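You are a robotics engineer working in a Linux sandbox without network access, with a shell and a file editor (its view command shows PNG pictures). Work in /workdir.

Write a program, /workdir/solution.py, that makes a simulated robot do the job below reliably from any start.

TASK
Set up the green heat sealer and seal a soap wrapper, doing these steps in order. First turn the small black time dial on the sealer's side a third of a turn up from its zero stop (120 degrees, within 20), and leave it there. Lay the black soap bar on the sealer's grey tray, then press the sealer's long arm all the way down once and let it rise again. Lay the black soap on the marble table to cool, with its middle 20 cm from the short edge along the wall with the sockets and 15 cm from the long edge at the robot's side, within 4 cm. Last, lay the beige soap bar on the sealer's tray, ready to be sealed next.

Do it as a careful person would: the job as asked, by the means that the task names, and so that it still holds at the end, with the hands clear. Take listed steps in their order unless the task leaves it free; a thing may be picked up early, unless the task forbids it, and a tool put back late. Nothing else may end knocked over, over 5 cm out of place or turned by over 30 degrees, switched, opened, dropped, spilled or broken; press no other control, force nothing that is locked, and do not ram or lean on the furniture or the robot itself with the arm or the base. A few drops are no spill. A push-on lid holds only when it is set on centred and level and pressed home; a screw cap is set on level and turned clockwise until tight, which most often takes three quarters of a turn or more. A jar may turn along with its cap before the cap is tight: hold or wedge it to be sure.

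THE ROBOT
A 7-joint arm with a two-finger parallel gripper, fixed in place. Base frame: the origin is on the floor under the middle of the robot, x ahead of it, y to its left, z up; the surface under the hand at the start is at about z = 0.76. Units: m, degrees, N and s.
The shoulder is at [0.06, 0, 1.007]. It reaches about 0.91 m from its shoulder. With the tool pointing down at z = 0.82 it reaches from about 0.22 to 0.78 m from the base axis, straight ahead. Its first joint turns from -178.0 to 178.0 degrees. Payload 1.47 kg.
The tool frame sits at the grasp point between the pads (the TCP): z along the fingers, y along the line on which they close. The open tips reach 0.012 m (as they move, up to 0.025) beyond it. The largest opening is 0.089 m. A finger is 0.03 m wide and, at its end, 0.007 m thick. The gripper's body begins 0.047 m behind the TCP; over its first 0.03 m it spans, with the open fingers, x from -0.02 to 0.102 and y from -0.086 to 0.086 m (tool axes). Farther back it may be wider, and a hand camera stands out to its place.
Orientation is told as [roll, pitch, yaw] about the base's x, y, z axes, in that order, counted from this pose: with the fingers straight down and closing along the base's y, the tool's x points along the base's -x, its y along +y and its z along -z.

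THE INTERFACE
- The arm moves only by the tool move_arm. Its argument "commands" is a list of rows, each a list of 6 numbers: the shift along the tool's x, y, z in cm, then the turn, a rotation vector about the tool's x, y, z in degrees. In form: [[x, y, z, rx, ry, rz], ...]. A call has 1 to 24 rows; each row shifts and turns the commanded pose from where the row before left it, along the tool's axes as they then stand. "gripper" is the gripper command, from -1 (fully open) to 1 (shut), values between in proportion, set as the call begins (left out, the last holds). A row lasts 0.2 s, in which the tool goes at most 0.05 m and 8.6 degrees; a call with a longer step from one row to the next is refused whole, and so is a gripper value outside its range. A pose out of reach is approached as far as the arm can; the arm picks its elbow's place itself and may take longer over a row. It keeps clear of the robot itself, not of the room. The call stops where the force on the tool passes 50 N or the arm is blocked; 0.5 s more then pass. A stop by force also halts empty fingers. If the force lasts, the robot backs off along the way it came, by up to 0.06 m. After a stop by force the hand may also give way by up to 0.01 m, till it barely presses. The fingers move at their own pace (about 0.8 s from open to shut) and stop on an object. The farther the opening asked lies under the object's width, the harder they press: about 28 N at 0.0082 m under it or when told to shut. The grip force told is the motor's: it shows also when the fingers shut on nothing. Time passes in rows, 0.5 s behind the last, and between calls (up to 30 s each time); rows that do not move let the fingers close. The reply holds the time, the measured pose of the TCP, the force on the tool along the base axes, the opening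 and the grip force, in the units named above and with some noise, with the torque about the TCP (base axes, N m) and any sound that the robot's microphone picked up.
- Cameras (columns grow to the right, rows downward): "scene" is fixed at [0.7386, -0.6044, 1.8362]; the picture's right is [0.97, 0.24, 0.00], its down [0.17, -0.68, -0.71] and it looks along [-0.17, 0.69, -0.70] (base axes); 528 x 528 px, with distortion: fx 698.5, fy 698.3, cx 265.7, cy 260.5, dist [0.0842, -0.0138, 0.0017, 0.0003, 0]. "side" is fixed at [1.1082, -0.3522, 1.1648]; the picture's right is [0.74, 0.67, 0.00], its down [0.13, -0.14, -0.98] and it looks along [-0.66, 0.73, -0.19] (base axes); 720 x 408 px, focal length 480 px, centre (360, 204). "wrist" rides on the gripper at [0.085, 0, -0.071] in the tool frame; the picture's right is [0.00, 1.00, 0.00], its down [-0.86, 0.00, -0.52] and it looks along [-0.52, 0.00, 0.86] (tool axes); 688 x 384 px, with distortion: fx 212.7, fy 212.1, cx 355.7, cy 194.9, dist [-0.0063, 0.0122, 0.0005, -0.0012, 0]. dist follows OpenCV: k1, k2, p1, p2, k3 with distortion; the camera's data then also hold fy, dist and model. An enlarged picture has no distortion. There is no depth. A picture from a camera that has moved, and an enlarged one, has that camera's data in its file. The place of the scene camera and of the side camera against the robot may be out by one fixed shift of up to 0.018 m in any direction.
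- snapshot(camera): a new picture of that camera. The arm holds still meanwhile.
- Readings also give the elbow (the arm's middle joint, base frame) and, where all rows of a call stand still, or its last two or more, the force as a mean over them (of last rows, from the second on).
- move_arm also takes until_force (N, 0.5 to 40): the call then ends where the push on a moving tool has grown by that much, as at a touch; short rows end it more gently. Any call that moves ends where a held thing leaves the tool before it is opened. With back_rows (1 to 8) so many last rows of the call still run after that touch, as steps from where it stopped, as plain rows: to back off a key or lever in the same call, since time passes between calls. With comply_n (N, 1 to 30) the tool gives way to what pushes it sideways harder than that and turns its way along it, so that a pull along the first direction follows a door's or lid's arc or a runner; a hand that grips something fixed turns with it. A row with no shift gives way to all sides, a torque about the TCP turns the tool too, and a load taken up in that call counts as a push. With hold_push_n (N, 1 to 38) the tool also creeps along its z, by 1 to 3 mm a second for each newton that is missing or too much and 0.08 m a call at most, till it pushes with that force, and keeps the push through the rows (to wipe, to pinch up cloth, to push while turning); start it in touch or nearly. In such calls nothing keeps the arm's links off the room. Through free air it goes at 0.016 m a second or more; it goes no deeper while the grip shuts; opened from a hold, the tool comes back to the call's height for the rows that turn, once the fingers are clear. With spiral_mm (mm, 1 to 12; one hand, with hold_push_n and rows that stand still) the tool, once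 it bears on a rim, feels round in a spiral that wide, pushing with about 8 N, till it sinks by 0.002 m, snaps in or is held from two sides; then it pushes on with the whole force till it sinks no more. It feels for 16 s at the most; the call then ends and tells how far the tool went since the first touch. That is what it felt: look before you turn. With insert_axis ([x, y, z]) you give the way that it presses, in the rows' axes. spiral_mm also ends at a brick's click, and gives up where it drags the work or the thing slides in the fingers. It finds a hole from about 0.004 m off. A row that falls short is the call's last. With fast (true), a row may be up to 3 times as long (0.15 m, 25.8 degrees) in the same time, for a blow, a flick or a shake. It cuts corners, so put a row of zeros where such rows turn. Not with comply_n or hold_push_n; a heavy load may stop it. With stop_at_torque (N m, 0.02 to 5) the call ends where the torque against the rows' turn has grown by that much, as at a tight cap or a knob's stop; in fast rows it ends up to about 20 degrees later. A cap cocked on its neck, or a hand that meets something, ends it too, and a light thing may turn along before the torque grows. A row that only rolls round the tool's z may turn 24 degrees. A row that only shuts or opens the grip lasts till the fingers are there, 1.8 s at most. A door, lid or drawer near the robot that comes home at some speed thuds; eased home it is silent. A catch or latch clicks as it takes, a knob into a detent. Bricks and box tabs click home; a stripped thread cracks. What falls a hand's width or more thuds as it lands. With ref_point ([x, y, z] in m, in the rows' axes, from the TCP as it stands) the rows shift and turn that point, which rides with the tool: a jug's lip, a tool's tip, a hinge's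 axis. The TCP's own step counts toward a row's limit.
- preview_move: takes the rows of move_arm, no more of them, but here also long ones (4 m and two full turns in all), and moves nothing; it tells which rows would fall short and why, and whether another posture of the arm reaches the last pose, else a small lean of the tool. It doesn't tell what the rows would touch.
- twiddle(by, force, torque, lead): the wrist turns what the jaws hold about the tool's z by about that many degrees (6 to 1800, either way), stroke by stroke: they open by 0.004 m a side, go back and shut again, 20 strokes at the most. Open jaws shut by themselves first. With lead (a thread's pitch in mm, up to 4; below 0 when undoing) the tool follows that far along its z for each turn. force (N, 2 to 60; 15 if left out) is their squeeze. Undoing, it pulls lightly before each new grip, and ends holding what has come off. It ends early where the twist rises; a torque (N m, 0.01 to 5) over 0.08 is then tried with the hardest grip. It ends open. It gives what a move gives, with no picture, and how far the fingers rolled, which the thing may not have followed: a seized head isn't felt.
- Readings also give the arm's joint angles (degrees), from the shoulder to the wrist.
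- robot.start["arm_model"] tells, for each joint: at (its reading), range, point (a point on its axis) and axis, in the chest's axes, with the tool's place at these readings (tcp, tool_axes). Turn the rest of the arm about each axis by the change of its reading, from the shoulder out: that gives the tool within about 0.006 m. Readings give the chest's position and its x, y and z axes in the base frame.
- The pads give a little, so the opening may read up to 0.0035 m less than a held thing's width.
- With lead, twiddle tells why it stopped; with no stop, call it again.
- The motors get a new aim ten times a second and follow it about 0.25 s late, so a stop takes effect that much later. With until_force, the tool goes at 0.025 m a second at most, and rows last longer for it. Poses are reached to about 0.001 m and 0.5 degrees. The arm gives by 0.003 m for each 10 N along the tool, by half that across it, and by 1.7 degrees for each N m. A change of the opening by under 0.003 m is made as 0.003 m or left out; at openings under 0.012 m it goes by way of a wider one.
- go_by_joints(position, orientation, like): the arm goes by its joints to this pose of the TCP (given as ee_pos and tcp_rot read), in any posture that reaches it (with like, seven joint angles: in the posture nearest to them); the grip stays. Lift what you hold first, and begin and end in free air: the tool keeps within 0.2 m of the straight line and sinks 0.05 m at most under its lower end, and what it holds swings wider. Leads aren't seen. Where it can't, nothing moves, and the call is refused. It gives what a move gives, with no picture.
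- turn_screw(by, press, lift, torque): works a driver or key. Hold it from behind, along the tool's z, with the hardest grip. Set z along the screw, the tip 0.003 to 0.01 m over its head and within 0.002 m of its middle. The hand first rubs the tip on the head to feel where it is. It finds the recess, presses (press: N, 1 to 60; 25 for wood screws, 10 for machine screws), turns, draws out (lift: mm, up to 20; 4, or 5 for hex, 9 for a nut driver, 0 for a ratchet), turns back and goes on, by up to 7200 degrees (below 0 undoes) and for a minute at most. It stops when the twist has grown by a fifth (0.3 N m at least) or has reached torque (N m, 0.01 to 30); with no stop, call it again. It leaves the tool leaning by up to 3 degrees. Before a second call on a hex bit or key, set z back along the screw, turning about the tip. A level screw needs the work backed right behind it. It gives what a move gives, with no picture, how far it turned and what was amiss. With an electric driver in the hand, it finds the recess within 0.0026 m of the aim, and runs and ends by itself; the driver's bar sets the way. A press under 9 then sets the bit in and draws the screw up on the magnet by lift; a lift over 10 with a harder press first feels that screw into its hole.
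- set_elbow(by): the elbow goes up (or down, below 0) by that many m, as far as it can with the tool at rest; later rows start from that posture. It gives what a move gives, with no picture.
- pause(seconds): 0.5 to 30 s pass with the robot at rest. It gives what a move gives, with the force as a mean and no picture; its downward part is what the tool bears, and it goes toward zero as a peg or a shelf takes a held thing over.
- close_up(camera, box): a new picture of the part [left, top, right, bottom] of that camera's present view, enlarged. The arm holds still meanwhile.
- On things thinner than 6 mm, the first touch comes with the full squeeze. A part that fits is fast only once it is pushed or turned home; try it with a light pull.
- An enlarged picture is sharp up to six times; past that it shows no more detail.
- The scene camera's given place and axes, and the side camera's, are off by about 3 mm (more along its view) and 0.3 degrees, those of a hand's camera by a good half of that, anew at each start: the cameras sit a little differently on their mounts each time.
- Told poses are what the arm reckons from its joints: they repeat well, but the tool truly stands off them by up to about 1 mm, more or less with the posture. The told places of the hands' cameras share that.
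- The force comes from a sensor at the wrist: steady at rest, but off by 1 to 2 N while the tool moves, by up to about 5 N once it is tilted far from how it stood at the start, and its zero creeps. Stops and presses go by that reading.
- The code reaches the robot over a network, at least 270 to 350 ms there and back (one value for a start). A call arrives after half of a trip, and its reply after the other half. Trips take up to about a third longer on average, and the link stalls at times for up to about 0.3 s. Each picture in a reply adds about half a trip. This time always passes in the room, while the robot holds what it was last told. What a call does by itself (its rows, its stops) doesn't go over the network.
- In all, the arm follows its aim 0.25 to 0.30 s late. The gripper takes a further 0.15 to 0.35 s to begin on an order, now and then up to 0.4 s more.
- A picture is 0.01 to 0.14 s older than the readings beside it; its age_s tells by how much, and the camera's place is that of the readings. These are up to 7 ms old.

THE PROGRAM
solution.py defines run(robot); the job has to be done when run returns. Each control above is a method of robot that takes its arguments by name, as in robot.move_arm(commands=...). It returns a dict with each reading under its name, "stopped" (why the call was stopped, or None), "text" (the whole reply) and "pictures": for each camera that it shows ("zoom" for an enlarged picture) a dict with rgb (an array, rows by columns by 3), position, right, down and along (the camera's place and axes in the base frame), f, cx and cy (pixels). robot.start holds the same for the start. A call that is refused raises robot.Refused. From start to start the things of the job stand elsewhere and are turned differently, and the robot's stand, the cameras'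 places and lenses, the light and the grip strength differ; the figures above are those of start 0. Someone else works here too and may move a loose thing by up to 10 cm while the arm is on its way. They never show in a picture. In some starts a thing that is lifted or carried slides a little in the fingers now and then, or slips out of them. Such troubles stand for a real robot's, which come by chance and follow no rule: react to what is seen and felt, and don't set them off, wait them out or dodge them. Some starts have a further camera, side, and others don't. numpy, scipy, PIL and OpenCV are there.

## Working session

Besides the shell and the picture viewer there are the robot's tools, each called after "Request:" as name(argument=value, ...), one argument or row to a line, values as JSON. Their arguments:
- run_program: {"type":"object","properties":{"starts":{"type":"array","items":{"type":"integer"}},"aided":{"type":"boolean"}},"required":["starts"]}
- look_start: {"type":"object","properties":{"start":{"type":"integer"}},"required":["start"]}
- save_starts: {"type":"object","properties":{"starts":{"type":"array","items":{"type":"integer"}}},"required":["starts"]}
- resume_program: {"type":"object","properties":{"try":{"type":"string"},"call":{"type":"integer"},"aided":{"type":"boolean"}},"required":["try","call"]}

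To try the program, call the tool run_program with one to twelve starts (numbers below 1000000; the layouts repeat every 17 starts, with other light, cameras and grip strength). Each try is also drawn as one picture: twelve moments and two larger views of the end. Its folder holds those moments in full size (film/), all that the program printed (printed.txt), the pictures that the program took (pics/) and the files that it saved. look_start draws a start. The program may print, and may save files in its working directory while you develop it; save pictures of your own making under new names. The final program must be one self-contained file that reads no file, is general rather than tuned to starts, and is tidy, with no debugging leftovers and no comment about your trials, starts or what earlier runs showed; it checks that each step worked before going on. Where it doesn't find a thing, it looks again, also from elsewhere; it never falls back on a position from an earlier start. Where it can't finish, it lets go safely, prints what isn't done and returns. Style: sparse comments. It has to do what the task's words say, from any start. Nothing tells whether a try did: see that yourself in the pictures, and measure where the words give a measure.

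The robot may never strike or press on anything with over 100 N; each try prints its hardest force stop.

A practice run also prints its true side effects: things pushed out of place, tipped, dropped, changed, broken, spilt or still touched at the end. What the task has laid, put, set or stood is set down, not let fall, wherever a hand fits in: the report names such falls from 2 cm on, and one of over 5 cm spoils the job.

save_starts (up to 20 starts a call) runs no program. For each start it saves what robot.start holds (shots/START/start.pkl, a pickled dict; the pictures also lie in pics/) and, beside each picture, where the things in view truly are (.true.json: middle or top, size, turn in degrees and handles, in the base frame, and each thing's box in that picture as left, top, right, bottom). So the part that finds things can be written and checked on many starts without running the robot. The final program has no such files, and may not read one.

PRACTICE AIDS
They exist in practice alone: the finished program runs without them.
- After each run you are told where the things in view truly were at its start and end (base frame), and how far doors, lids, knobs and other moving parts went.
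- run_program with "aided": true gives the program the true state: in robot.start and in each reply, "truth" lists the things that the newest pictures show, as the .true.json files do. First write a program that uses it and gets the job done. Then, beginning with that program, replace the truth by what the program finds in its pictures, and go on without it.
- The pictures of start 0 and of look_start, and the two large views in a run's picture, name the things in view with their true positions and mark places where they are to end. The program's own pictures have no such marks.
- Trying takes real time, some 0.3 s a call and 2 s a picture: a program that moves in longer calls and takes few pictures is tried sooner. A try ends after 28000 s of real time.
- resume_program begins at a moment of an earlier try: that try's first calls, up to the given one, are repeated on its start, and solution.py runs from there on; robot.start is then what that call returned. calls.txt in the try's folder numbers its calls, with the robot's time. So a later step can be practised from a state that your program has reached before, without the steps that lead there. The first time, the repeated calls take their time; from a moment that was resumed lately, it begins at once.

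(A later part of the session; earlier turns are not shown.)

```bash
cd /workdir; cat build.sh; wc -l src/*.py; cat src/a_geometry.py src/c_arm.py
```

```text
#!/bin/sh
cd /workdir && cat src/a_geometry.py > solution.py && printf '\n' >> solution.py && cat src/[b-e]_*.py "$@" >> solution.py && python -m py_compile solution.py && wc -l solution.py
  160 src/a_geometry.py
  356 src/b_vision.py
   94 src/c_arm.py
  185 src/d_plan.py
  370 src/e_job.py
 1165 total
"""Set the heat sealer's dial, seal the black soap, lay it out to cool and load the beige one."""
from dataclasses import dataclass, replace
from functools import lru_cache
from itertools import product

import cv2
import numpy as np
from scipy.optimize import minimize
from scipy.spatial.transform import Rotation

TABLE_Z = 0.76
DIAL_TURN = 120.0
COOL_FROM_WALL_EDGE, COOL_FROM_NEAR_EDGE, COOL_TOLERANCE = 0.20, 0.15, 0.04

WALL_GAP, PLUG_DEPTH, CLUTTER_HEIGHT = 0.022, 0.038, 0.035

SOAP = np.array([0.080, 0.055, 0.024])
BAND = 0.040
COLOURS = ("black", "beige")

# The sealer's own frame: origin in the middle of the dial's label, x from the hinge
# to the handle, y into the housing, z up.
DIAL_HEIGHT, LABEL_HALF, KNOB_RADIUS, KNOB_LENGTH = 0.030, 0.020, 0.011, 0.015
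ROUNDING = 0.0035
HINGE = np.array([-0.035, 0.040, 0.055])
POINTER_AT_ZERO = -120.0
LEVER_RAISED, HANDLE_REACH, HANDLE_TOP = 22.0, 0.25, 0.031
TRAY_LO, TRAY_HI = np.array([0.060, -0.154, -0.030]), np.array([0.210, 0.028, 0.028])

MAX_OPENING, FINGER_HALF = 0.089, 0.015
TILTS = (-50, -40, -25, -12, 0, 10, 18, 26, 35, 45)
HOVER, CARRY_HEIGHT = 0.10, 0.035
AMPLE, TIGHT_PLACING, TIGHT_GRASPING = 0.022, 0.008, 0.003
OPEN_TABLE = np.array([0.27, -0.28, 0.0])  # from the table's corner

X, Y, Z = np.eye(3)
FLIP, TOOL_AT_ZERO = np.diag([1.0, -1.0, -1.0]), np.diag([-1.0, 1.0, -1.0])
SIGNS = np.array(list(product((-1.0, 1.0), repeat=3)))


class Unfinished(Exception):
    pass


# ---------------------------------------------------------------- geometry

def turn(axis, degrees):
    return Rotation.from_rotvec(np.asarray(axis) * np.radians(degrees)).as_matrix()


def wrap(degrees, period=360.0):
    return (degrees + period / 2) % period - period / 2


def unit(v):
    return v / np.linalg.norm(v)


def bearing(v):
    return float(np.degrees(np.arctan2(v[1], v[0])))


@dataclass
class Pose:
    p: np.ndarray
    R: np.ndarray

    def __call__(self, points):
        return np.asarray(points, float) @ self.R.T + self.p

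    def __matmul__(self, other):
        return replace(other, p=self(other.p), R=self.R @ other.R)

    def inverse(self):
        return Pose(-self.R.T @ self.p, self.R.T)

    def shifted(self, by):
        return replace(self, p=self.p + by)

    def angle_to(self, other):
        return np.degrees(Rotation.from_matrix(self.R.T @ other.R).magnitude())


@dataclass
class Box(Pose):
    half: np.ndarray

    def corners(self):
        return self(SIGNS * self.half)

    def distance(self, points):
        d = np.abs((points - self.p) @ self.R) - self.half
        return np.linalg.norm(np.maximum(d, 0), axis=-1) + np.minimum(d.max(-1), 0)

    def grown(self, by):
        return replace(self, half=self.half + by)

    def samples(self, spacing=0.014):
        grid = [np.linspace(-h, h, int(np.ceil(2 * h / spacing)) + 1) for h in self.half]
        points = np.array(list(product(*grid)))
        return self(points[np.isclose(np.abs(points), self.half).sum(1) >= 2])


def level(p, yaw=0.0):
    return Pose(np.array(p, float), turn(Z, yaw))


def box(lo, hi):
    lo, hi = np.array(lo, float), np.array(hi, float)
    return Box((lo + hi) / 2, np.eye(3), np.abs(hi - lo) / 2)


def hand(p, heading, tilt=0.0, lean=0.0):
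    """Tool pose with the camera side toward `heading` and the fingers tilted that way."""
    R = Rotation.from_euler("ZYX", [heading, -tilt, lean], degrees=True).as_matrix()
    return Pose(np.array(p, float), R @ FLIP)


def fingertip(opening):
    """How far the tips reach beyond the TCP: the fingers swing on links."""
    return np.sqrt(0.055 ** 2 - (opening / 2 - 0.009) ** 2) - 0.030


def finger_boxes(opening):
    tip, gap = fingertip(opening), opening / 2
    parts = [box([-0.022, -0.052, -0.077], [0.022, 0.052, -0.045])]
    for s in (-1, 1):
        parts += [box([-FINGER_HALF, s * gap, tip - 0.04], [FINGER_HALF, s * (gap + 0.007), tip]),
                  box([-0.008, s * gap, tip - 0.04], [0.008, s * (gap + 0.013), tip - 0.014]),
                  box([-0.013, s * gap, tip - 0.055], [0.013, s * (gap + 0.024), tip - 0.038]),
                  box([-0.010, s * 0.01, -0.085], [0.010, s * (gap + 0.045), tip - 0.053])]
    return parts


HAND_BACK = [box([-0.038, -0.050, -0.150], [0.038, 0.050, -0.077]),
             box([-0.045, -0.045, -0.290], [0.045, 0.045, -0.150]),
             box([-0.066, -0.020, -0.125], [-0.035, 0.020, -0.075]),
             box([0.072, -0.014, -0.096], [0.104, 0.014, -0.060]),
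             box([0.038, -0.005, -0.125], [0.075, 0.005, -0.085])]


def lever_frame(angle):
    return Pose(HINGE, turn(-Y, angle))


@lru_cache(maxsize=None)
def sealer_boxes(angle=LEVER_RAISED):
    lever = lever_frame(angle)
    return {"housing": box([-0.055, 0, -0.025], [0.265, 0.080, 0.025]),
            "label": box([-LABEL_HALF, -0.001, -LABEL_HALF], [LABEL_HALF, 0, LABEL_HALF]),
            "sticker": box([0.205, -0.001, -0.012], [0.259, 0, 0.012]),
            "knob": box([-KNOB_RADIUS, -KNOB_LENGTH, -KNOB_RADIUS], [KNOB_RADIUS, 0, KNOB_RADIUS]),
            "strip": box([0.025, 0.030, 0.025], [0.245, 0.050, 0.032]),
            "tray": box([*TRAY_LO[:2], 0.025], TRAY_HI),
            "cheeks": box([-0.056, 0.007, 0.021], [-0.013, 0.073, 0.073]),
            "pressure bar": lever @ box([0.06, -0.008, -0.023], [0.28, 0.008, -0.012]),
            "lever": lever @ box([-0.018, -0.021, -0.012], [0.302, 0.021, 0.009]),
            "handle": lever @ box([0.225, -0.026, 0.014], [0.295, 0.026, HANDLE_TOP])}




# --------------------------------------------------------------------- arm

def grip_command(opening):
    return float(np.clip(1 - 2 * opening / MAX_OPENING, -1, 1))


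class Arm:
    """Moves the tool through lists of poses and keeps the latest readings."""

    def __init__(self, robot):
        self.robot = robot
        self.shoulder = np.add(robot.start["chest position"], robot.start["arm_model"]["point"][1])
        self.note(robot.start)

    def note(self, reply):
        R = Rotation.from_euler("xyz", reply["tcp_rot"], degrees=True).as_matrix()
        self.pose = Pose(np.array(reply["ee_pos"], float), R @ TOOL_AT_ZERO)
        self.opening = reply["grip_width"]
        self.force = np.array(reply.get("mean force", reply["ft_force"]), float)
        return not reply["stopped"]

    def azimuth(self, p):
        return bearing(p - self.shoulder)

    def twist(self, pose):
        """The hand's heading counted from the arm's direction: roughly the last joint's angle."""
        return wrap(bearing(pose.R[:, 1]) + 90 - self.azimuth(pose.p))

    def reaches(self, pose):
        fingers = pose.R[:, 2]
        wrist = pose.p - 0.247 * fingers - self.shoulder
        outward = unit(wrist * [1, 1, 0])
        span = np.linalg.norm(wrist - 0.076 * unit(outward - (outward @ fingers) * fingers))
        return 0.17 < span < 0.63 and abs(self.twist(pose)) < 160

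    def swung(self, pose, p):
        """The pose taken to another place with its twist kept."""
        return Pose(p, turn(Z, self.azimuth(p) - self.azimuth(pose.p)) @ pose.R)

    def between(self, a, b, step=0.035, degrees=7.0):
        """Poses from a to b that turn the way round which the last joint allows."""
        def angles(pose):
            heading, pitch, lean = Rotation.from_matrix(pose.R @ FLIP).as_euler("ZYX", degrees=True)
            azimuth = self.azimuth(pose.p)
            return np.array([azimuth + wrap(heading - azimuth), -pitch, lean])

        first, change = angles(a), angles(b) - angles(a)
        count = int(max(np.linalg.norm(b.p - a.p) / step, np.linalg.norm(change) / degrees)) + 1
        return [hand(a.p + (b.p - a.p) * k / count, *(first + change * k / count)) for k in range(1, count + 1)]

    def follow(self, poses, step=0.045, **options):
        """True if the tool came through without a stop."""
        rows, at = [], self.pose
        for pose in poses:
            spin = Rotation.from_matrix(at.R.T @ pose.R).as_rotvec(degrees=True)
            count = int(max(np.linalg.norm(pose.p - at.p) / step, np.linalg.norm(spin) / 8.4)) + 1
            for k in range(count):
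                R = at.R @ Rotation.from_rotvec(spin * k / count, degrees=True).as_matrix()
                rows.append((np.r_[(pose.p - at.p) @ R * 100, spin] / count).tolist())
            at = pose
        return all(self.note(self.robot.move_arm(commands=rows[k:k + 24], **options))
                   for k in range(0, len(rows), 24))

    def move(self, pose, step=0.035, **options):
        return self.follow(self.between(self.pose, pose, step), **options)

    def go_by_joints(self, pose):
        orientation = Rotation.from_matrix(pose.R @ TOOL_AT_ZERO).as_euler("xyz", degrees=True)
        elbow_up = [self.azimuth(pose.p), -20, 0, 110, 0, 75, -self.twist(pose)]
        try:
            return self.note(self.robot.go_by_joints(position=pose.p.tolist(), orientation=orientation.tolist(),
                                                     like=elbow_up))
        except self.robot.Refused:
            return self.move(pose)

    def grip(self, opening):
        for _ in range(3):
            if self.note(self.robot.move_arm(commands=[[0] * 6], gripper=grip_command(opening))):
                break

    def steady_force(self, seconds=0.5):
        self.note(self.robot.pause(seconds=seconds))
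        return self.force

    def picture(self):
        return Picture(self.robot.snapshot(camera="wrist")["pictures"]["wrist"], self.pose, self.opening)

    def close_up(self, picture, point, radius):
        half = radius * picture.focal / np.linalg.norm(point - picture.eye)
        middle = np.clip(picture.project(point), half, picture.size - half)
        frame = [int(v) for v in (*(middle - half), *(middle + half))]
        return Picture(self.robot.close_up(camera="wrist", box=frame)["pictures"]["zoom"], self.pose, self.opening)
```

```bash
cd /workdir; cat src/d_plan.py src/e_job.py
```

```text
# ---------------------------------------------------------------- planning

@dataclass
class Grasp(Pose):
    width: float
    opening: float


@lru_cache(maxsize=None)
def hand_points(millimetres):
    return np.vstack([part.samples() for part in finger_boxes(millimetres / 1000)]
                     + [part.grown(0.004).samples(0.02) for part in HAND_BACK])


def hand_shape(opening):
    return hand_points(round(opening * 1000))


def release_opening(width):
    return min(width + 0.014, MAX_OPENING)


def cheapest(options, further_cost):
    """Branch and bound over (cost, option) pairs; returns the best total and its option."""
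    best, choice = np.inf, None
    for cost, option in sorted(options, key=lambda pair: pair[0]):
        if cost >= best:
            break
        total = cost + further_cost(option, best - cost)
        if total < best:
            best, choice = total, option
    return best, choice


class Workplace:
    """What has been seen of the table, and ways for the hand to move there without a bump."""

    def __init__(self, arm, picture, marble, sealer, corner):
        self.arm, self.marble, self.sealer, self.corner = arm, marble, sealer, corner
        self.soaps, self.failed_grasps = {}, []
        self.spot_soaps(picture, COLOURS)
        self.plugs = find_plugs(picture, corner)
        self.clutter = find_clutter(picture, marble, corner, self.boxes())

    def spot_soaps(self, picture, colours):
        found = {colour: find_soap(picture, self.marble, colour, self.sealer) for colour in colours}
        seen = {colour: soap for colour, (soap, match) in found.items() if match > 0.55}
        self.soaps.update(seen)
        return seen

    def boxes(self, without=None):
        soaps = [soap for colour, soap in self.soaps.items() if colour != without]
        return [self.sealer @ part for part in sealer_boxes().values()] + soaps

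    def above_support(self, points):
        tray = self.sealer @ box(TRAY_LO, TRAY_HI)
        return min(points[:, 2].min() - self.corner.p[2], tray.distance(points).min())

    def clearance(self, points, without):
        """Room to the sides, for a hand that works close over the table or the tray."""
        parts = dict(sealer_boxes(), tray=box(TRAY_LO, TRAY_HI - 0.018 * Z))
        local = self.sealer.inverse()(points)
        return min(WALL_GAP - self.corner.inverse()(points)[:, 1].max(),
                   self.plugs.distance(points).min(),
                   self.clutter.distance(points).min() + TIGHT_PLACING,
                   *(part.distance(local).min() for part in parts.values()),
                   *(soap.distance(points).min() for colour, soap in self.soaps.items() if colour != without))

    def crowding(self, pose, shape, without, least):
        """Cost of coming down to the pose and rising from it; infinite if that can't be done."""
        if not (self.arm.reaches(pose) and self.arm.reaches(pose.shifted(HOVER * Z))):
            return np.inf
        points, room = pose(shape), AMPLE
        for height in np.linspace(0, HOVER, 4):
            room = min(room, self.clearance(points + height * Z, without))
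            if room < least:
                return np.inf
        return 1 - room / AMPLE

    def grasps(self, soap):
        heights = soap.corners()[:, 2]
        tips = max(heights.min() + 0.004, heights.max() - 0.033)
        for axis, sign, tilt, shift in product((1, 0), (1, -1), TILTS, (0, -0.012, 0.012)):
            closing, width = sign * soap.R[:, axis], SOAP[axis]
            if abs(closing[2]) > 0.4:
                continue
            forward = unit(np.cross(Z, closing))
            R = np.column_stack([forward, closing, np.cross(forward, closing)]) @ turn(Y, tilt)
            p = soap.p + shift * forward - (fingertip(width) - 0.010) * R[:, 2]
            p[2] = tips - fingertip(width) * R[2, 2] + np.abs(R[2, :2]) @ [FINGER_HALF, width / 2 + 0.007]
            for opening in sorted({min(width + gap, MAX_OPENING) for gap in (0.011, 0.016, 0.022)}):
                grasp = Grasp(p, R, width, opening)
                cost = (((tilt - 18) / 40) ** 2 + ((width + 0.022 - opening) / 0.02) ** 2 + 25 * abs(shift)
                        + 0.3 * (axis == 0) + abs(self.arm.twist(grasp)) / 1000)
                tried = sum(grasp.angle_to(old) < 15 and np.linalg.norm(p - old.p) < 0.01
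                            for old in self.failed_grasps)
                yield cost + 0.6 * tried, grasp

    def grasp_crowding(self, colour, grasp):
        shape = hand_shape(grasp.opening)
        if (self.above_support(grasp(hand_shape(grasp.width))) < 0.002
                or self.soaps[colour].distance(grasp(shape)).min() < 0.003):
            return np.inf
        return self.crowding(grasp, shape, colour, TIGHT_GRASPING)

    def placing_crowding(self, colour, pose, held, width):
        if not self.arm.reaches(pose) or self.above_support(pose(hand_shape(width))) < 0.002:
            return np.inf
        shape = np.vstack([hand_shape(release_opening(width)), held.samples()])
        return self.crowding(pose, shape, colour, TIGHT_PLACING)

    def plan_placing(self, colour, grasp, held, spots):
        """The best (cost, tool pose) that lays the held bar flat on one of the (cost, place) spots."""
        flat = min((np.eye(3), FLIP), key=lambda R: (R @ held.R.T)[2, 2])
        options = []
        for (cost, spot), yaw in product(spots, range(0, 360, 15)):
            pose = Pose(spot + SOAP[2] / 2 * Z, turn(Z, yaw) @ flat) @ held.inverse()
            options.append((cost + abs(self.arm.twist(pose) - self.arm.twist(grasp)) / 1500, pose))
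        return cheapest(options, lambda pose, _: self.placing_crowding(colour, pose, held, grasp.width))

    def plan_grasp(self, colour, spots):
        soap, hopeless = self.soaps[colour], set()

        def further_cost(grasp, budget):
            held = grasp.inverse() @ soap
            grip = (*np.round(held.p, 3), *np.round(np.abs(held.R[2]), 2))
            cost = np.inf if grip in hopeless else self.grasp_crowding(colour, grasp)
            if cost < budget:
                cost += self.plan_placing(colour, grasp, held, spots)[0]
                if cost == np.inf:
                    hopeless.add(grip)
            return cost

        return cheapest(self.grasps(soap), further_cost)[1]

    def route(self, goal, shape, margin, without=None):
        """Poses to the goal that turn the hand over the open table and rise over what is in the way."""
        start, boxes = self.arm.pose, self.boxes(without)
        stops = [start, goal]
        if np.linalg.norm((goal.p - start.p)[:2]) > 0.12 or start.angle_to(goal) > 30:
            hub = np.array([*self.corner(OPEN_TABLE)[:2], min(start.p[2], goal.p[2])])
            stops[1:1] = [self.arm.swung(start, hub), self.arm.swung(goal, hub)]
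        poses = [pose for a, b in zip(stops, stops[1:]) for pose in self.arm.between(a, b, 0.028)]

        def room(points):
            return min(self.above_support(points), *(part.distance(points).min() for part in boxes + [self.clutter]))

        ends = [(end.p, room(end(shape))) for end in (start, goal)]
        heights = []
        for pose in poses:
            needed = min(margin, *(gap + 0.25 * np.linalg.norm(pose.p - p) for p, gap in ends)) - 0.002
            points = pose(shape)
            lift = next((h for h in np.arange(0, 0.3, 0.005) if room(points + h * Z) >= needed), None)
            if lift is None:
                raise Unfinished("there is no free way for the hand")
            heights.append(lift)
        lifts = [max(heights[max(k - 1, 0):k + 2]) for k in range(len(poses))]
        return [pose.shifted(lift * Z) for pose, lift in zip(poses, lifts)] + [goal]

    def tray_spots(self):
        return [(10 * abs(y + 0.06) + 10 * abs(x - 0.132), self.sealer([x, y, TRAY_HI[2]]))
                for x, y in ((0.132, -0.06), (0.132, -0.072), (0.122, -0.072))]

    def cooling_place(self):
        return self.corner([COOL_FROM_NEAR_EDGE, -COOL_FROM_WALL_EDGE, 0])

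    def cooling_spots(self):
        return [(0.0, self.cooling_place())] + [(0.45, self.cooling_place() + turn(Z, a) @ [0.012, 0, 0])
                                                for a in range(0, 360, 60)]

    def spare_spots(self):
        """Places on the open table, away from the cooling place, to put a bar down for a while."""
        spots = [self.corner(OPEN_TABLE + [x, y, 0]) for x, y in product((-0.06, 0), (0, -0.06, -0.12, -0.18))]
        return [(np.linalg.norm(spot - self.corner(OPEN_TABLE)), spot) for spot in spots
                if np.linalg.norm(spot - self.cooling_place()) > 0.14]

    def on_tray(self, soap):
        corners = self.sealer.inverse()(soap.corners())
        inside = np.all(corners[:, :2] > TRAY_LO[:2] + 0.005) and np.all(corners[:, :2] < [TRAY_HI[0] - 0.005, 0.015])
        return inside and abs(corners[:, 2].max() - TRAY_HI[2] - SOAP[2]) < 0.015

    def cooling(self, soap):
        return np.linalg.norm(soap.p - self.cooling_place() - SOAP[2] / 2 * Z) < 0.6 * COOL_TOLERANCE


# --------------------------------------------------------------------- job

SURVEY_VIEWS = [hand([0.47, 0.03, 1.20], 0, 15), hand([0.55, 0.03, 1.22], 10, 28),
                hand([0.42, -0.12, 1.22], -20, 12), hand([0.42, 0.05, 1.12], 25, 15)]
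DIAL_SWING = (-30.0, 10.0)  # the tray is in the hand's way beyond this
DIAL_OPENING = 0.034


def line(start, end, step):
    count = int(np.linalg.norm(end.p - start.p) / step) + 1
    return [end.shifted((start.p - end.p) * k / count) for k in range(count - 1, -1, -1)]


def carried_along(grasp, before, after):
    """The grasp moved as the bar's estimate has; the bar's two ends are alike."""
    spin = min((after.R @ np.diag(s) @ before.R.T for s in SIGNS if s.prod() > 0), key=lambda R: -np.trace(R))
    return replace(grasp, p=after.p + spin @ (grasp.p - before.p), R=spin @ grasp.R)


def other(colour):
    return COLOURS[1 - COLOURS.index(colour)]


class Job:
    def __init__(self, robot):
        self.arm = Arm(robot)
        self.work = None
        self.held_width = None

    # Looking

    def survey(self):
        arm = self.arm
        arm.move(arm.swung(arm.pose, SURVEY_VIEWS[0].p), gripper=-1)
        for view in SURVEY_VIEWS:
            arm.go_by_joints(view)
            picture = arm.picture()
            marble = marble_colour(picture, [0.42, 0.03, TABLE_Z])
            sealer, match = find_sealer(picture, marble)
            corner = find_corner(picture, sealer) if match > 0.65 else None
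            if corner:
                self.work = Workplace(arm, picture, marble, sealer, corner)
                return
        raise Unfinished("the sealer and the table's corner can't be seen")

    def travel(self, goal, opening=MAX_OPENING):
        for _ in range(2):
            shape = np.vstack([hand_shape(self.arm.opening), hand_shape(opening)])
            if self.arm.follow(self.work.route(goal, shape, 0.03), gripper=grip_command(opening)):
                return
        raise Unfinished("the arm can't get to where it has to be")

    def look(self, *colours):
        return self.work.spot_soaps(self.arm.picture(), colours or COLOURS)

    def sealer_views(self):
        return [self.work.sealer @ hand(*view) for view in
                (([-0.02, -0.13, 0.36], 0, 32), ([0.0, -0.14, 0.27], -90, -15), ([-0.12, -0.20, 0.42], 10, 30))]

    def inspect_sealer(self):
        """Find the whole sealer afresh; returns the bars in sight and the lever's angle."""
        work = self.work
        for view in self.sealer_views():
            self.travel(view)
            picture = self.arm.picture()
            for guess in (work.sealer, None):
                sealer, match = find_sealer(picture, work.marble, guess)
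                if match > 0.65:
                    if np.linalg.norm(sealer.p - work.sealer.p) > 0.012 or sealer.angle_to(work.sealer) > 1.5:
                        work.sealer = sealer
                    return work.spot_soaps(picture, COLOURS), lever_angle(picture, work.marble, sealer)
        raise Unfinished("the sealer with its arm up can't be seen")

    def locate(self, colour):
        """Search for a bar from one view after another."""
        table_views = [self.work.corner @ hand(*view) for view in
                       (([0.25, -0.38, 0.42], 0, 15), ([0.22, -0.22, 0.28], 0, 10), ([0.28, -0.62, 0.34], -20, 15))]
        for view in table_views[:1] + self.sealer_views()[:2] + table_views[1:]:
            self.travel(view)
            if colour in self.look():
                return self.work.soaps[colour]
        raise Unfinished(f"the {colour} soap can't be found")

    def rise(self, opening):
        """Open the fingers and go straight up as far as there is room."""
        self.arm.grip(opening)
        self.held_width = None
        self.arm.move(self.arm.pose.shifted(CARRY_HEIGHT * Z), step=0.012)
        points, height = self.arm.pose(hand_shape(opening)), 0.0
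        while height < HOVER - CARRY_HEIGHT and self.work.clearance(points + (height + 0.013) * Z, None) > 0.003:
            height += 0.013
        self.arm.move(self.arm.pose.shifted(height * Z))

    # The dial

    def dial_pose(self, swing, back=0.0, standoff=0.003):
        """Fingers either side of the knob, slanting so that the hand's body clears the housing."""
        corner = np.array([-FINGER_HALF, 0, fingertip(2 * KNOB_RADIUS) + back])
        fingers = hand([0, -standoff, -0.002], -90, -25) @ Pose(-corner, np.eye(3))
        return self.work.sealer @ Pose(np.zeros(3), turn(Y, swing)) @ fingers

    def dial_arc(self, first, last, degrees):
        return [self.dial_pose(a) for a in np.linspace(first, last, int(abs(last - first) / degrees) + 2)[1:]]

    def read_dial(self, back):
        """Look at the dial from close by; returns its turn from the zero stop, or None."""
        work = self.work
        self.arm.move(self.dial_pose(0, back), gripper=grip_command(DIAL_OPENING + 0.012))
        picture = self.arm.picture()
        work.spot_soaps(picture, COLOURS)
        zoom = self.arm.close_up(picture, work.sealer.p, 0.05)
        sealer, match = find_dial(zoom, work.marble, work.sealer)
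        if match < 0.55 or np.linalg.norm(sealer.p - work.sealer.p) > 0.025:
            return None
        # A picture tells distance less well than direction, so the table's height has half a say.
        work.sealer = sealer.shifted((work.corner.p[2] + DIAL_HEIGHT - sealer.p[2]) / 2 * Z)
        pointer = read_pointer(zoom, sealer)
        return None if pointer is None else pointer - POINTER_AT_ZERO

    def feel_for_label(self, swing):
        """Touch the housing beside the knob with the fingertips to learn just how far away it is."""
        arm, work = self.arm, self.work
        start = self.dial_pose(swing, standoff=0.009)
        arm.move(self.dial_pose(swing, 0.04, 0.009), gripper=grip_command(DIAL_OPENING))
        if not arm.move(start, step=0.004, until_force=6):
            return False
        if arm.follow(line(arm.pose, self.dial_pose(swing, standoff=-0.006), 0.0007), until_force=2.5):
            return False
        inward = work.sealer.R[:, 1]
        work.sealer = work.sealer.shifted(inward * (inward @ (arm.pose.p - self.dial_pose(swing, standoff=0).p)))
        return arm.move(self.dial_pose(swing))

    def turn_dial(self, by):
        arm = self.arm
        strokes = int(abs(by) / (np.ptp(DIAL_SWING) + 2)) + 1
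        first, last = sorted((DIAL_SWING[1] - abs(by) / strokes, DIAL_SWING[1]), reverse=by < 0)
        going = self.feel_for_label(first)
        for stroke in range(strokes):
            if not going or (stroke and not arm.follow(self.dial_arc(last, first, 7))):
                break
            arm.grip(2 * KNOB_RADIUS - 0.004)
            going = (abs(arm.opening - 2 * KNOB_RADIUS) < 0.003
                     and arm.follow(self.dial_arc(first, last, 4), until_force=20))
            arm.grip(DIAL_OPENING)
        arm.move(arm.pose @ Pose(-0.04 * Z, np.eye(3)), step=0.01)

    def bars_at_dial(self):
        points = np.vstack([self.dial_pose(swing, back, 0.006)(hand_shape(DIAL_OPENING))
                            for swing in DIAL_SWING for back in (0, 0.03)])
        return [colour for colour, soap in self.work.soaps.items() if soap.distance(points).min() < 0.008]

    def set_dial(self):
        for _ in range(4):
            self.inspect_sealer()
            self.travel(self.dial_pose(0, 0.12), DIAL_OPENING + 0.012)
            if self.read_dial(0.12) is None:
                continue
            for _ in range(3):
                setting = None if self.bars_at_dial() else self.read_dial(0.045)
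                if setting is None:
                    break
                if abs(setting - DIAL_TURN) < 7:
                    self.arm.move(self.dial_pose(0, 0.12))
                    return
                self.turn_dial(DIAL_TURN - setting)
            self.arm.move(self.dial_pose(0, 0.12))
            for colour in self.bars_at_dial():
                self.put_aside(colour)
        raise Unfinished("the dial doesn't come to its setting")

    # The soap

    def holding(self):
        return self.held_width is not None and abs(self.arm.opening - self.held_width) < 0.006

    def pick(self, colour, grasp):
        """Close in on the bar, checking at each stage that it is still there; the final grasp or None."""
        arm, work = self.arm, self.work
        self.travel(grasp.shifted(HOVER * Z), grasp.opening)
        for stage in (CARRY_HEIGHT, 0.0, None):
            before = work.soaps[colour]
            if colour not in self.look():
                del work.soaps[colour]
                return None
            moved = carried_along(grasp, before, work.soaps[colour])
            slack = 0.012 if stage is not None else 0.006
            if np.linalg.norm(moved.p - grasp.p) > slack or moved.angle_to(grasp) > 8:
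                return None
            if stage is None:
                break
            grasp = moved
            if work.grasp_crowding(colour, grasp) == np.inf:
                return None
            if stage:
                arrived = arm.move(grasp.shifted(stage * Z), step=0.015)
            else:
                arrived = arm.move(grasp.shifted(CARRY_HEIGHT * Z)) and arm.move(grasp, step=0.003, until_force=5)
            if not arrived:
                work.failed_grasps.append(grasp)
                return None
        arm.grip(0.0)
        self.held_width = grasp.width
        if not self.holding():
            work.failed_grasps.append(grasp)
            return None
        return grasp

    def carry(self, colour, goal, shape):
        for _ in range(3):
            arrived = self.arm.follow(self.work.route(goal, shape, 0.018, colour))
            if arrived or not self.holding():
                return self.holding()
        raise Unfinished(f"the arm can't carry the {colour} soap to its place")

    def lower(self, pose):
        """Go down until the bar rests on something; returns how far above the pose that was."""
        arm, near = self.arm, pose.shifted(0.015 * Z)
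        free = arm.steady_force()[2]
        for _ in range(3):
            way = line(arm.pose, near, 0.003) if arm.pose.p[2] > near.p[2] else [arm.pose]
            touched = not arm.follow(way + line(way[-1], pose.shifted(-0.008 * Z), 0.0012), until_force=4)
            if not touched or not self.holding() or arm.steady_force()[2] - free > 1.5:
                break
        return arm.pose.p[2] - pose.p[2]

    def lay(self, colour, grasp, spots):
        """Carry the gripped bar to a spot and set it down; False if it left the fingers on the way."""
        arm, work = self.arm, self.work
        held = grasp.inverse() @ work.soaps.pop(colour)
        shape = np.vstack([hand_shape(grasp.width), held.samples()])
        arm.move(arm.pose.shifted(CARRY_HEIGHT * Z), step=0.008)
        for choice in (spots, spots, work.spare_spots(), work.spare_spots()):
            _, pose = work.plan_placing(colour, grasp, held, choice)
            if pose is None:
                continue
            if not (self.holding() and self.carry(colour, pose.shifted(CARRY_HEIGHT * Z), shape)):
                return False
            self.look(other(colour))
            if work.placing_crowding(colour, pose, held, grasp.width) == np.inf:
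                continue
            if self.lower(pose) < 0.019 or not self.holding():
                return self.holding()
            arm.move(pose.shifted(CARRY_HEIGHT * Z), step=0.008)
        raise Unfinished(f"there is no free place for the {colour} soap")

    def transfer(self, colour, grasp, spots):
        """One go at moving a bar; returns where it is then seen to lie if it was properly set down."""
        taken = self.pick(colour, grasp)
        laid = taken is not None and self.lay(colour, taken, spots)
        if self.held_width or self.arm.pose.p[2] < grasp.p[2] + HOVER / 2:
            self.rise(release_opening(grasp.width) if taken else grasp.opening)
            if colour not in self.look():
                self.locate(colour)
        return self.work.soaps[colour] if laid else None

    def plan(self, colour, spots):
        if colour not in self.work.soaps:
            self.locate(colour)
        return self.work.plan_grasp(colour, spots)

    def put_aside(self, colour):
        for _ in range(6):
            spots = self.work.spare_spots()
            grasp = self.plan(colour, spots)
            if grasp is None:
                break
            if self.transfer(colour, grasp, spots):
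                return
        raise Unfinished(f"the {colour} soap can't be taken up")

    def bring(self, colour, spots, in_place):
        soaps = self.work.soaps
        for _ in range(12):
            grasp = self.plan(colour, spots())
            if grasp is None:
                places = [spots()[0][1], soaps[colour].p]
                neighbour = soaps.get(other(colour))
                in_the_way = neighbour is not None and neighbour.distance(np.array(places)).min() < 0.075
                self.put_aside(other(colour) if in_the_way else colour)
                continue
            soap = self.transfer(colour, grasp, spots())
            if soap and in_place(soap):
                return
        raise Unfinished(f"the {colour} soap doesn't get to its place")

    def load(self, colour):
        self.bring(colour, self.work.tray_spots, self.work.on_tray)

    def cool(self):
        self.bring("black", self.work.cooling_spots, self.work.cooling)

    # The lever

    def press_pose(self, angle, above=0.0):
        """The edge of the shut fingertips on the lever's handle."""
        handle = lever_frame(angle)([HANDLE_REACH, 0, HANDLE_TOP + above])
        return self.work.sealer @ hand(handle, 15, 40) @ Pose(np.array([FINGER_HALF, 0, -fingertip(0)]), np.eye(3))

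    def touch_handle(self):
        """With the black soap seen on the tray, bring the fingertips down onto the handle."""
        arm, work = self.arm, self.work
        for _ in range(4):
            seen, _ = self.inspect_sealer()
            if not work.on_tray(seen.get("black") or self.locate("black")):
                self.load("black")
                continue
            self.travel(self.press_pose(LEVER_RAISED, 0.04), 0.0)
            arm.move(self.press_pose(LEVER_RAISED, 0.015), step=0.01)
            free = arm.steady_force()[2]
            arm.move(self.press_pose(LEVER_RAISED - 3), step=0.002, until_force=2)
            if arm.steady_force()[2] - free > 1.2 and work.on_tray(self.look().get("black", work.soaps["black"])):
                return
            arm.move(self.press_pose(LEVER_RAISED, 0.04), step=0.01)
        raise Unfinished("the sealer's handle can't be felt")

    def seal(self):
        arm = self.arm
        self.touch_handle()
        arm.follow([self.press_pose(a) for a in np.arange(LEVER_RAISED - 3, 2.9, -1)], until_force=15)
        arm.follow([self.press_pose(a) for a in np.arange(2.75, -2.6, -0.25)], until_force=9)
        arm.steady_force(2.0)
        short = arm.pose.p[2] - self.press_pose(0).p[2]
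        rising = [self.press_pose(a) for a in np.arange(1, LEVER_RAISED + 1, 1.5)]
        arm.follow([pose for pose in rising if pose.p[2] > arm.pose.p[2]] + [self.press_pose(LEVER_RAISED, 0.04)],
                   step=0.015)
        if short > 0.004:
            raise Unfinished("the sealer's arm doesn't go all the way down")
        if self.inspect_sealer()[1] < LEVER_RAISED - 6:
            raise Unfinished("the sealer's arm hasn't risen again")

    # The end

    def check_result(self):
        work = self.work
        for _ in range(3):
            if not work.cooling(self.locate("black")):
                self.cool()
            elif not work.on_tray(self.inspect_sealer()[0].get("beige") or self.locate("beige")):
                self.load("beige")
            else:
                return
        raise Unfinished("the soaps don't stay in their places")

    def let_go(self):
        arm = self.arm
        if self.holding():
            arm.move(arm.pose.shifted(-0.15 * Z), step=0.002, until_force=4)
        if self.held_width:
            self.rise(release_opening(self.held_width))


def run(robot):
    job = Job(robot)
    steps = [("find the sealer and the table", job.survey),
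             ("set the dial", job.set_dial),
             ("lay the black soap on the tray", lambda: job.load("black")),
             ("press the sealer's arm", job.seal),
             ("lay the black soap out to cool", job.cool),
             ("lay the beige soap on the tray", lambda: job.load("beige")),
             ("check that both soaps are in place", job.check_result)]
    for number, (_, step) in enumerate(steps):
        try:
            step()
        except (Unfinished, robot.Refused) as trouble:
            job.let_go()
            print(f"Stopped: {trouble}. Not done: {'; '.join(name for name, _ in steps[number:])}.")
            return
    print("Done: the dial is set, the black soap is sealed and cooling, the beige soap is on the tray.")
```

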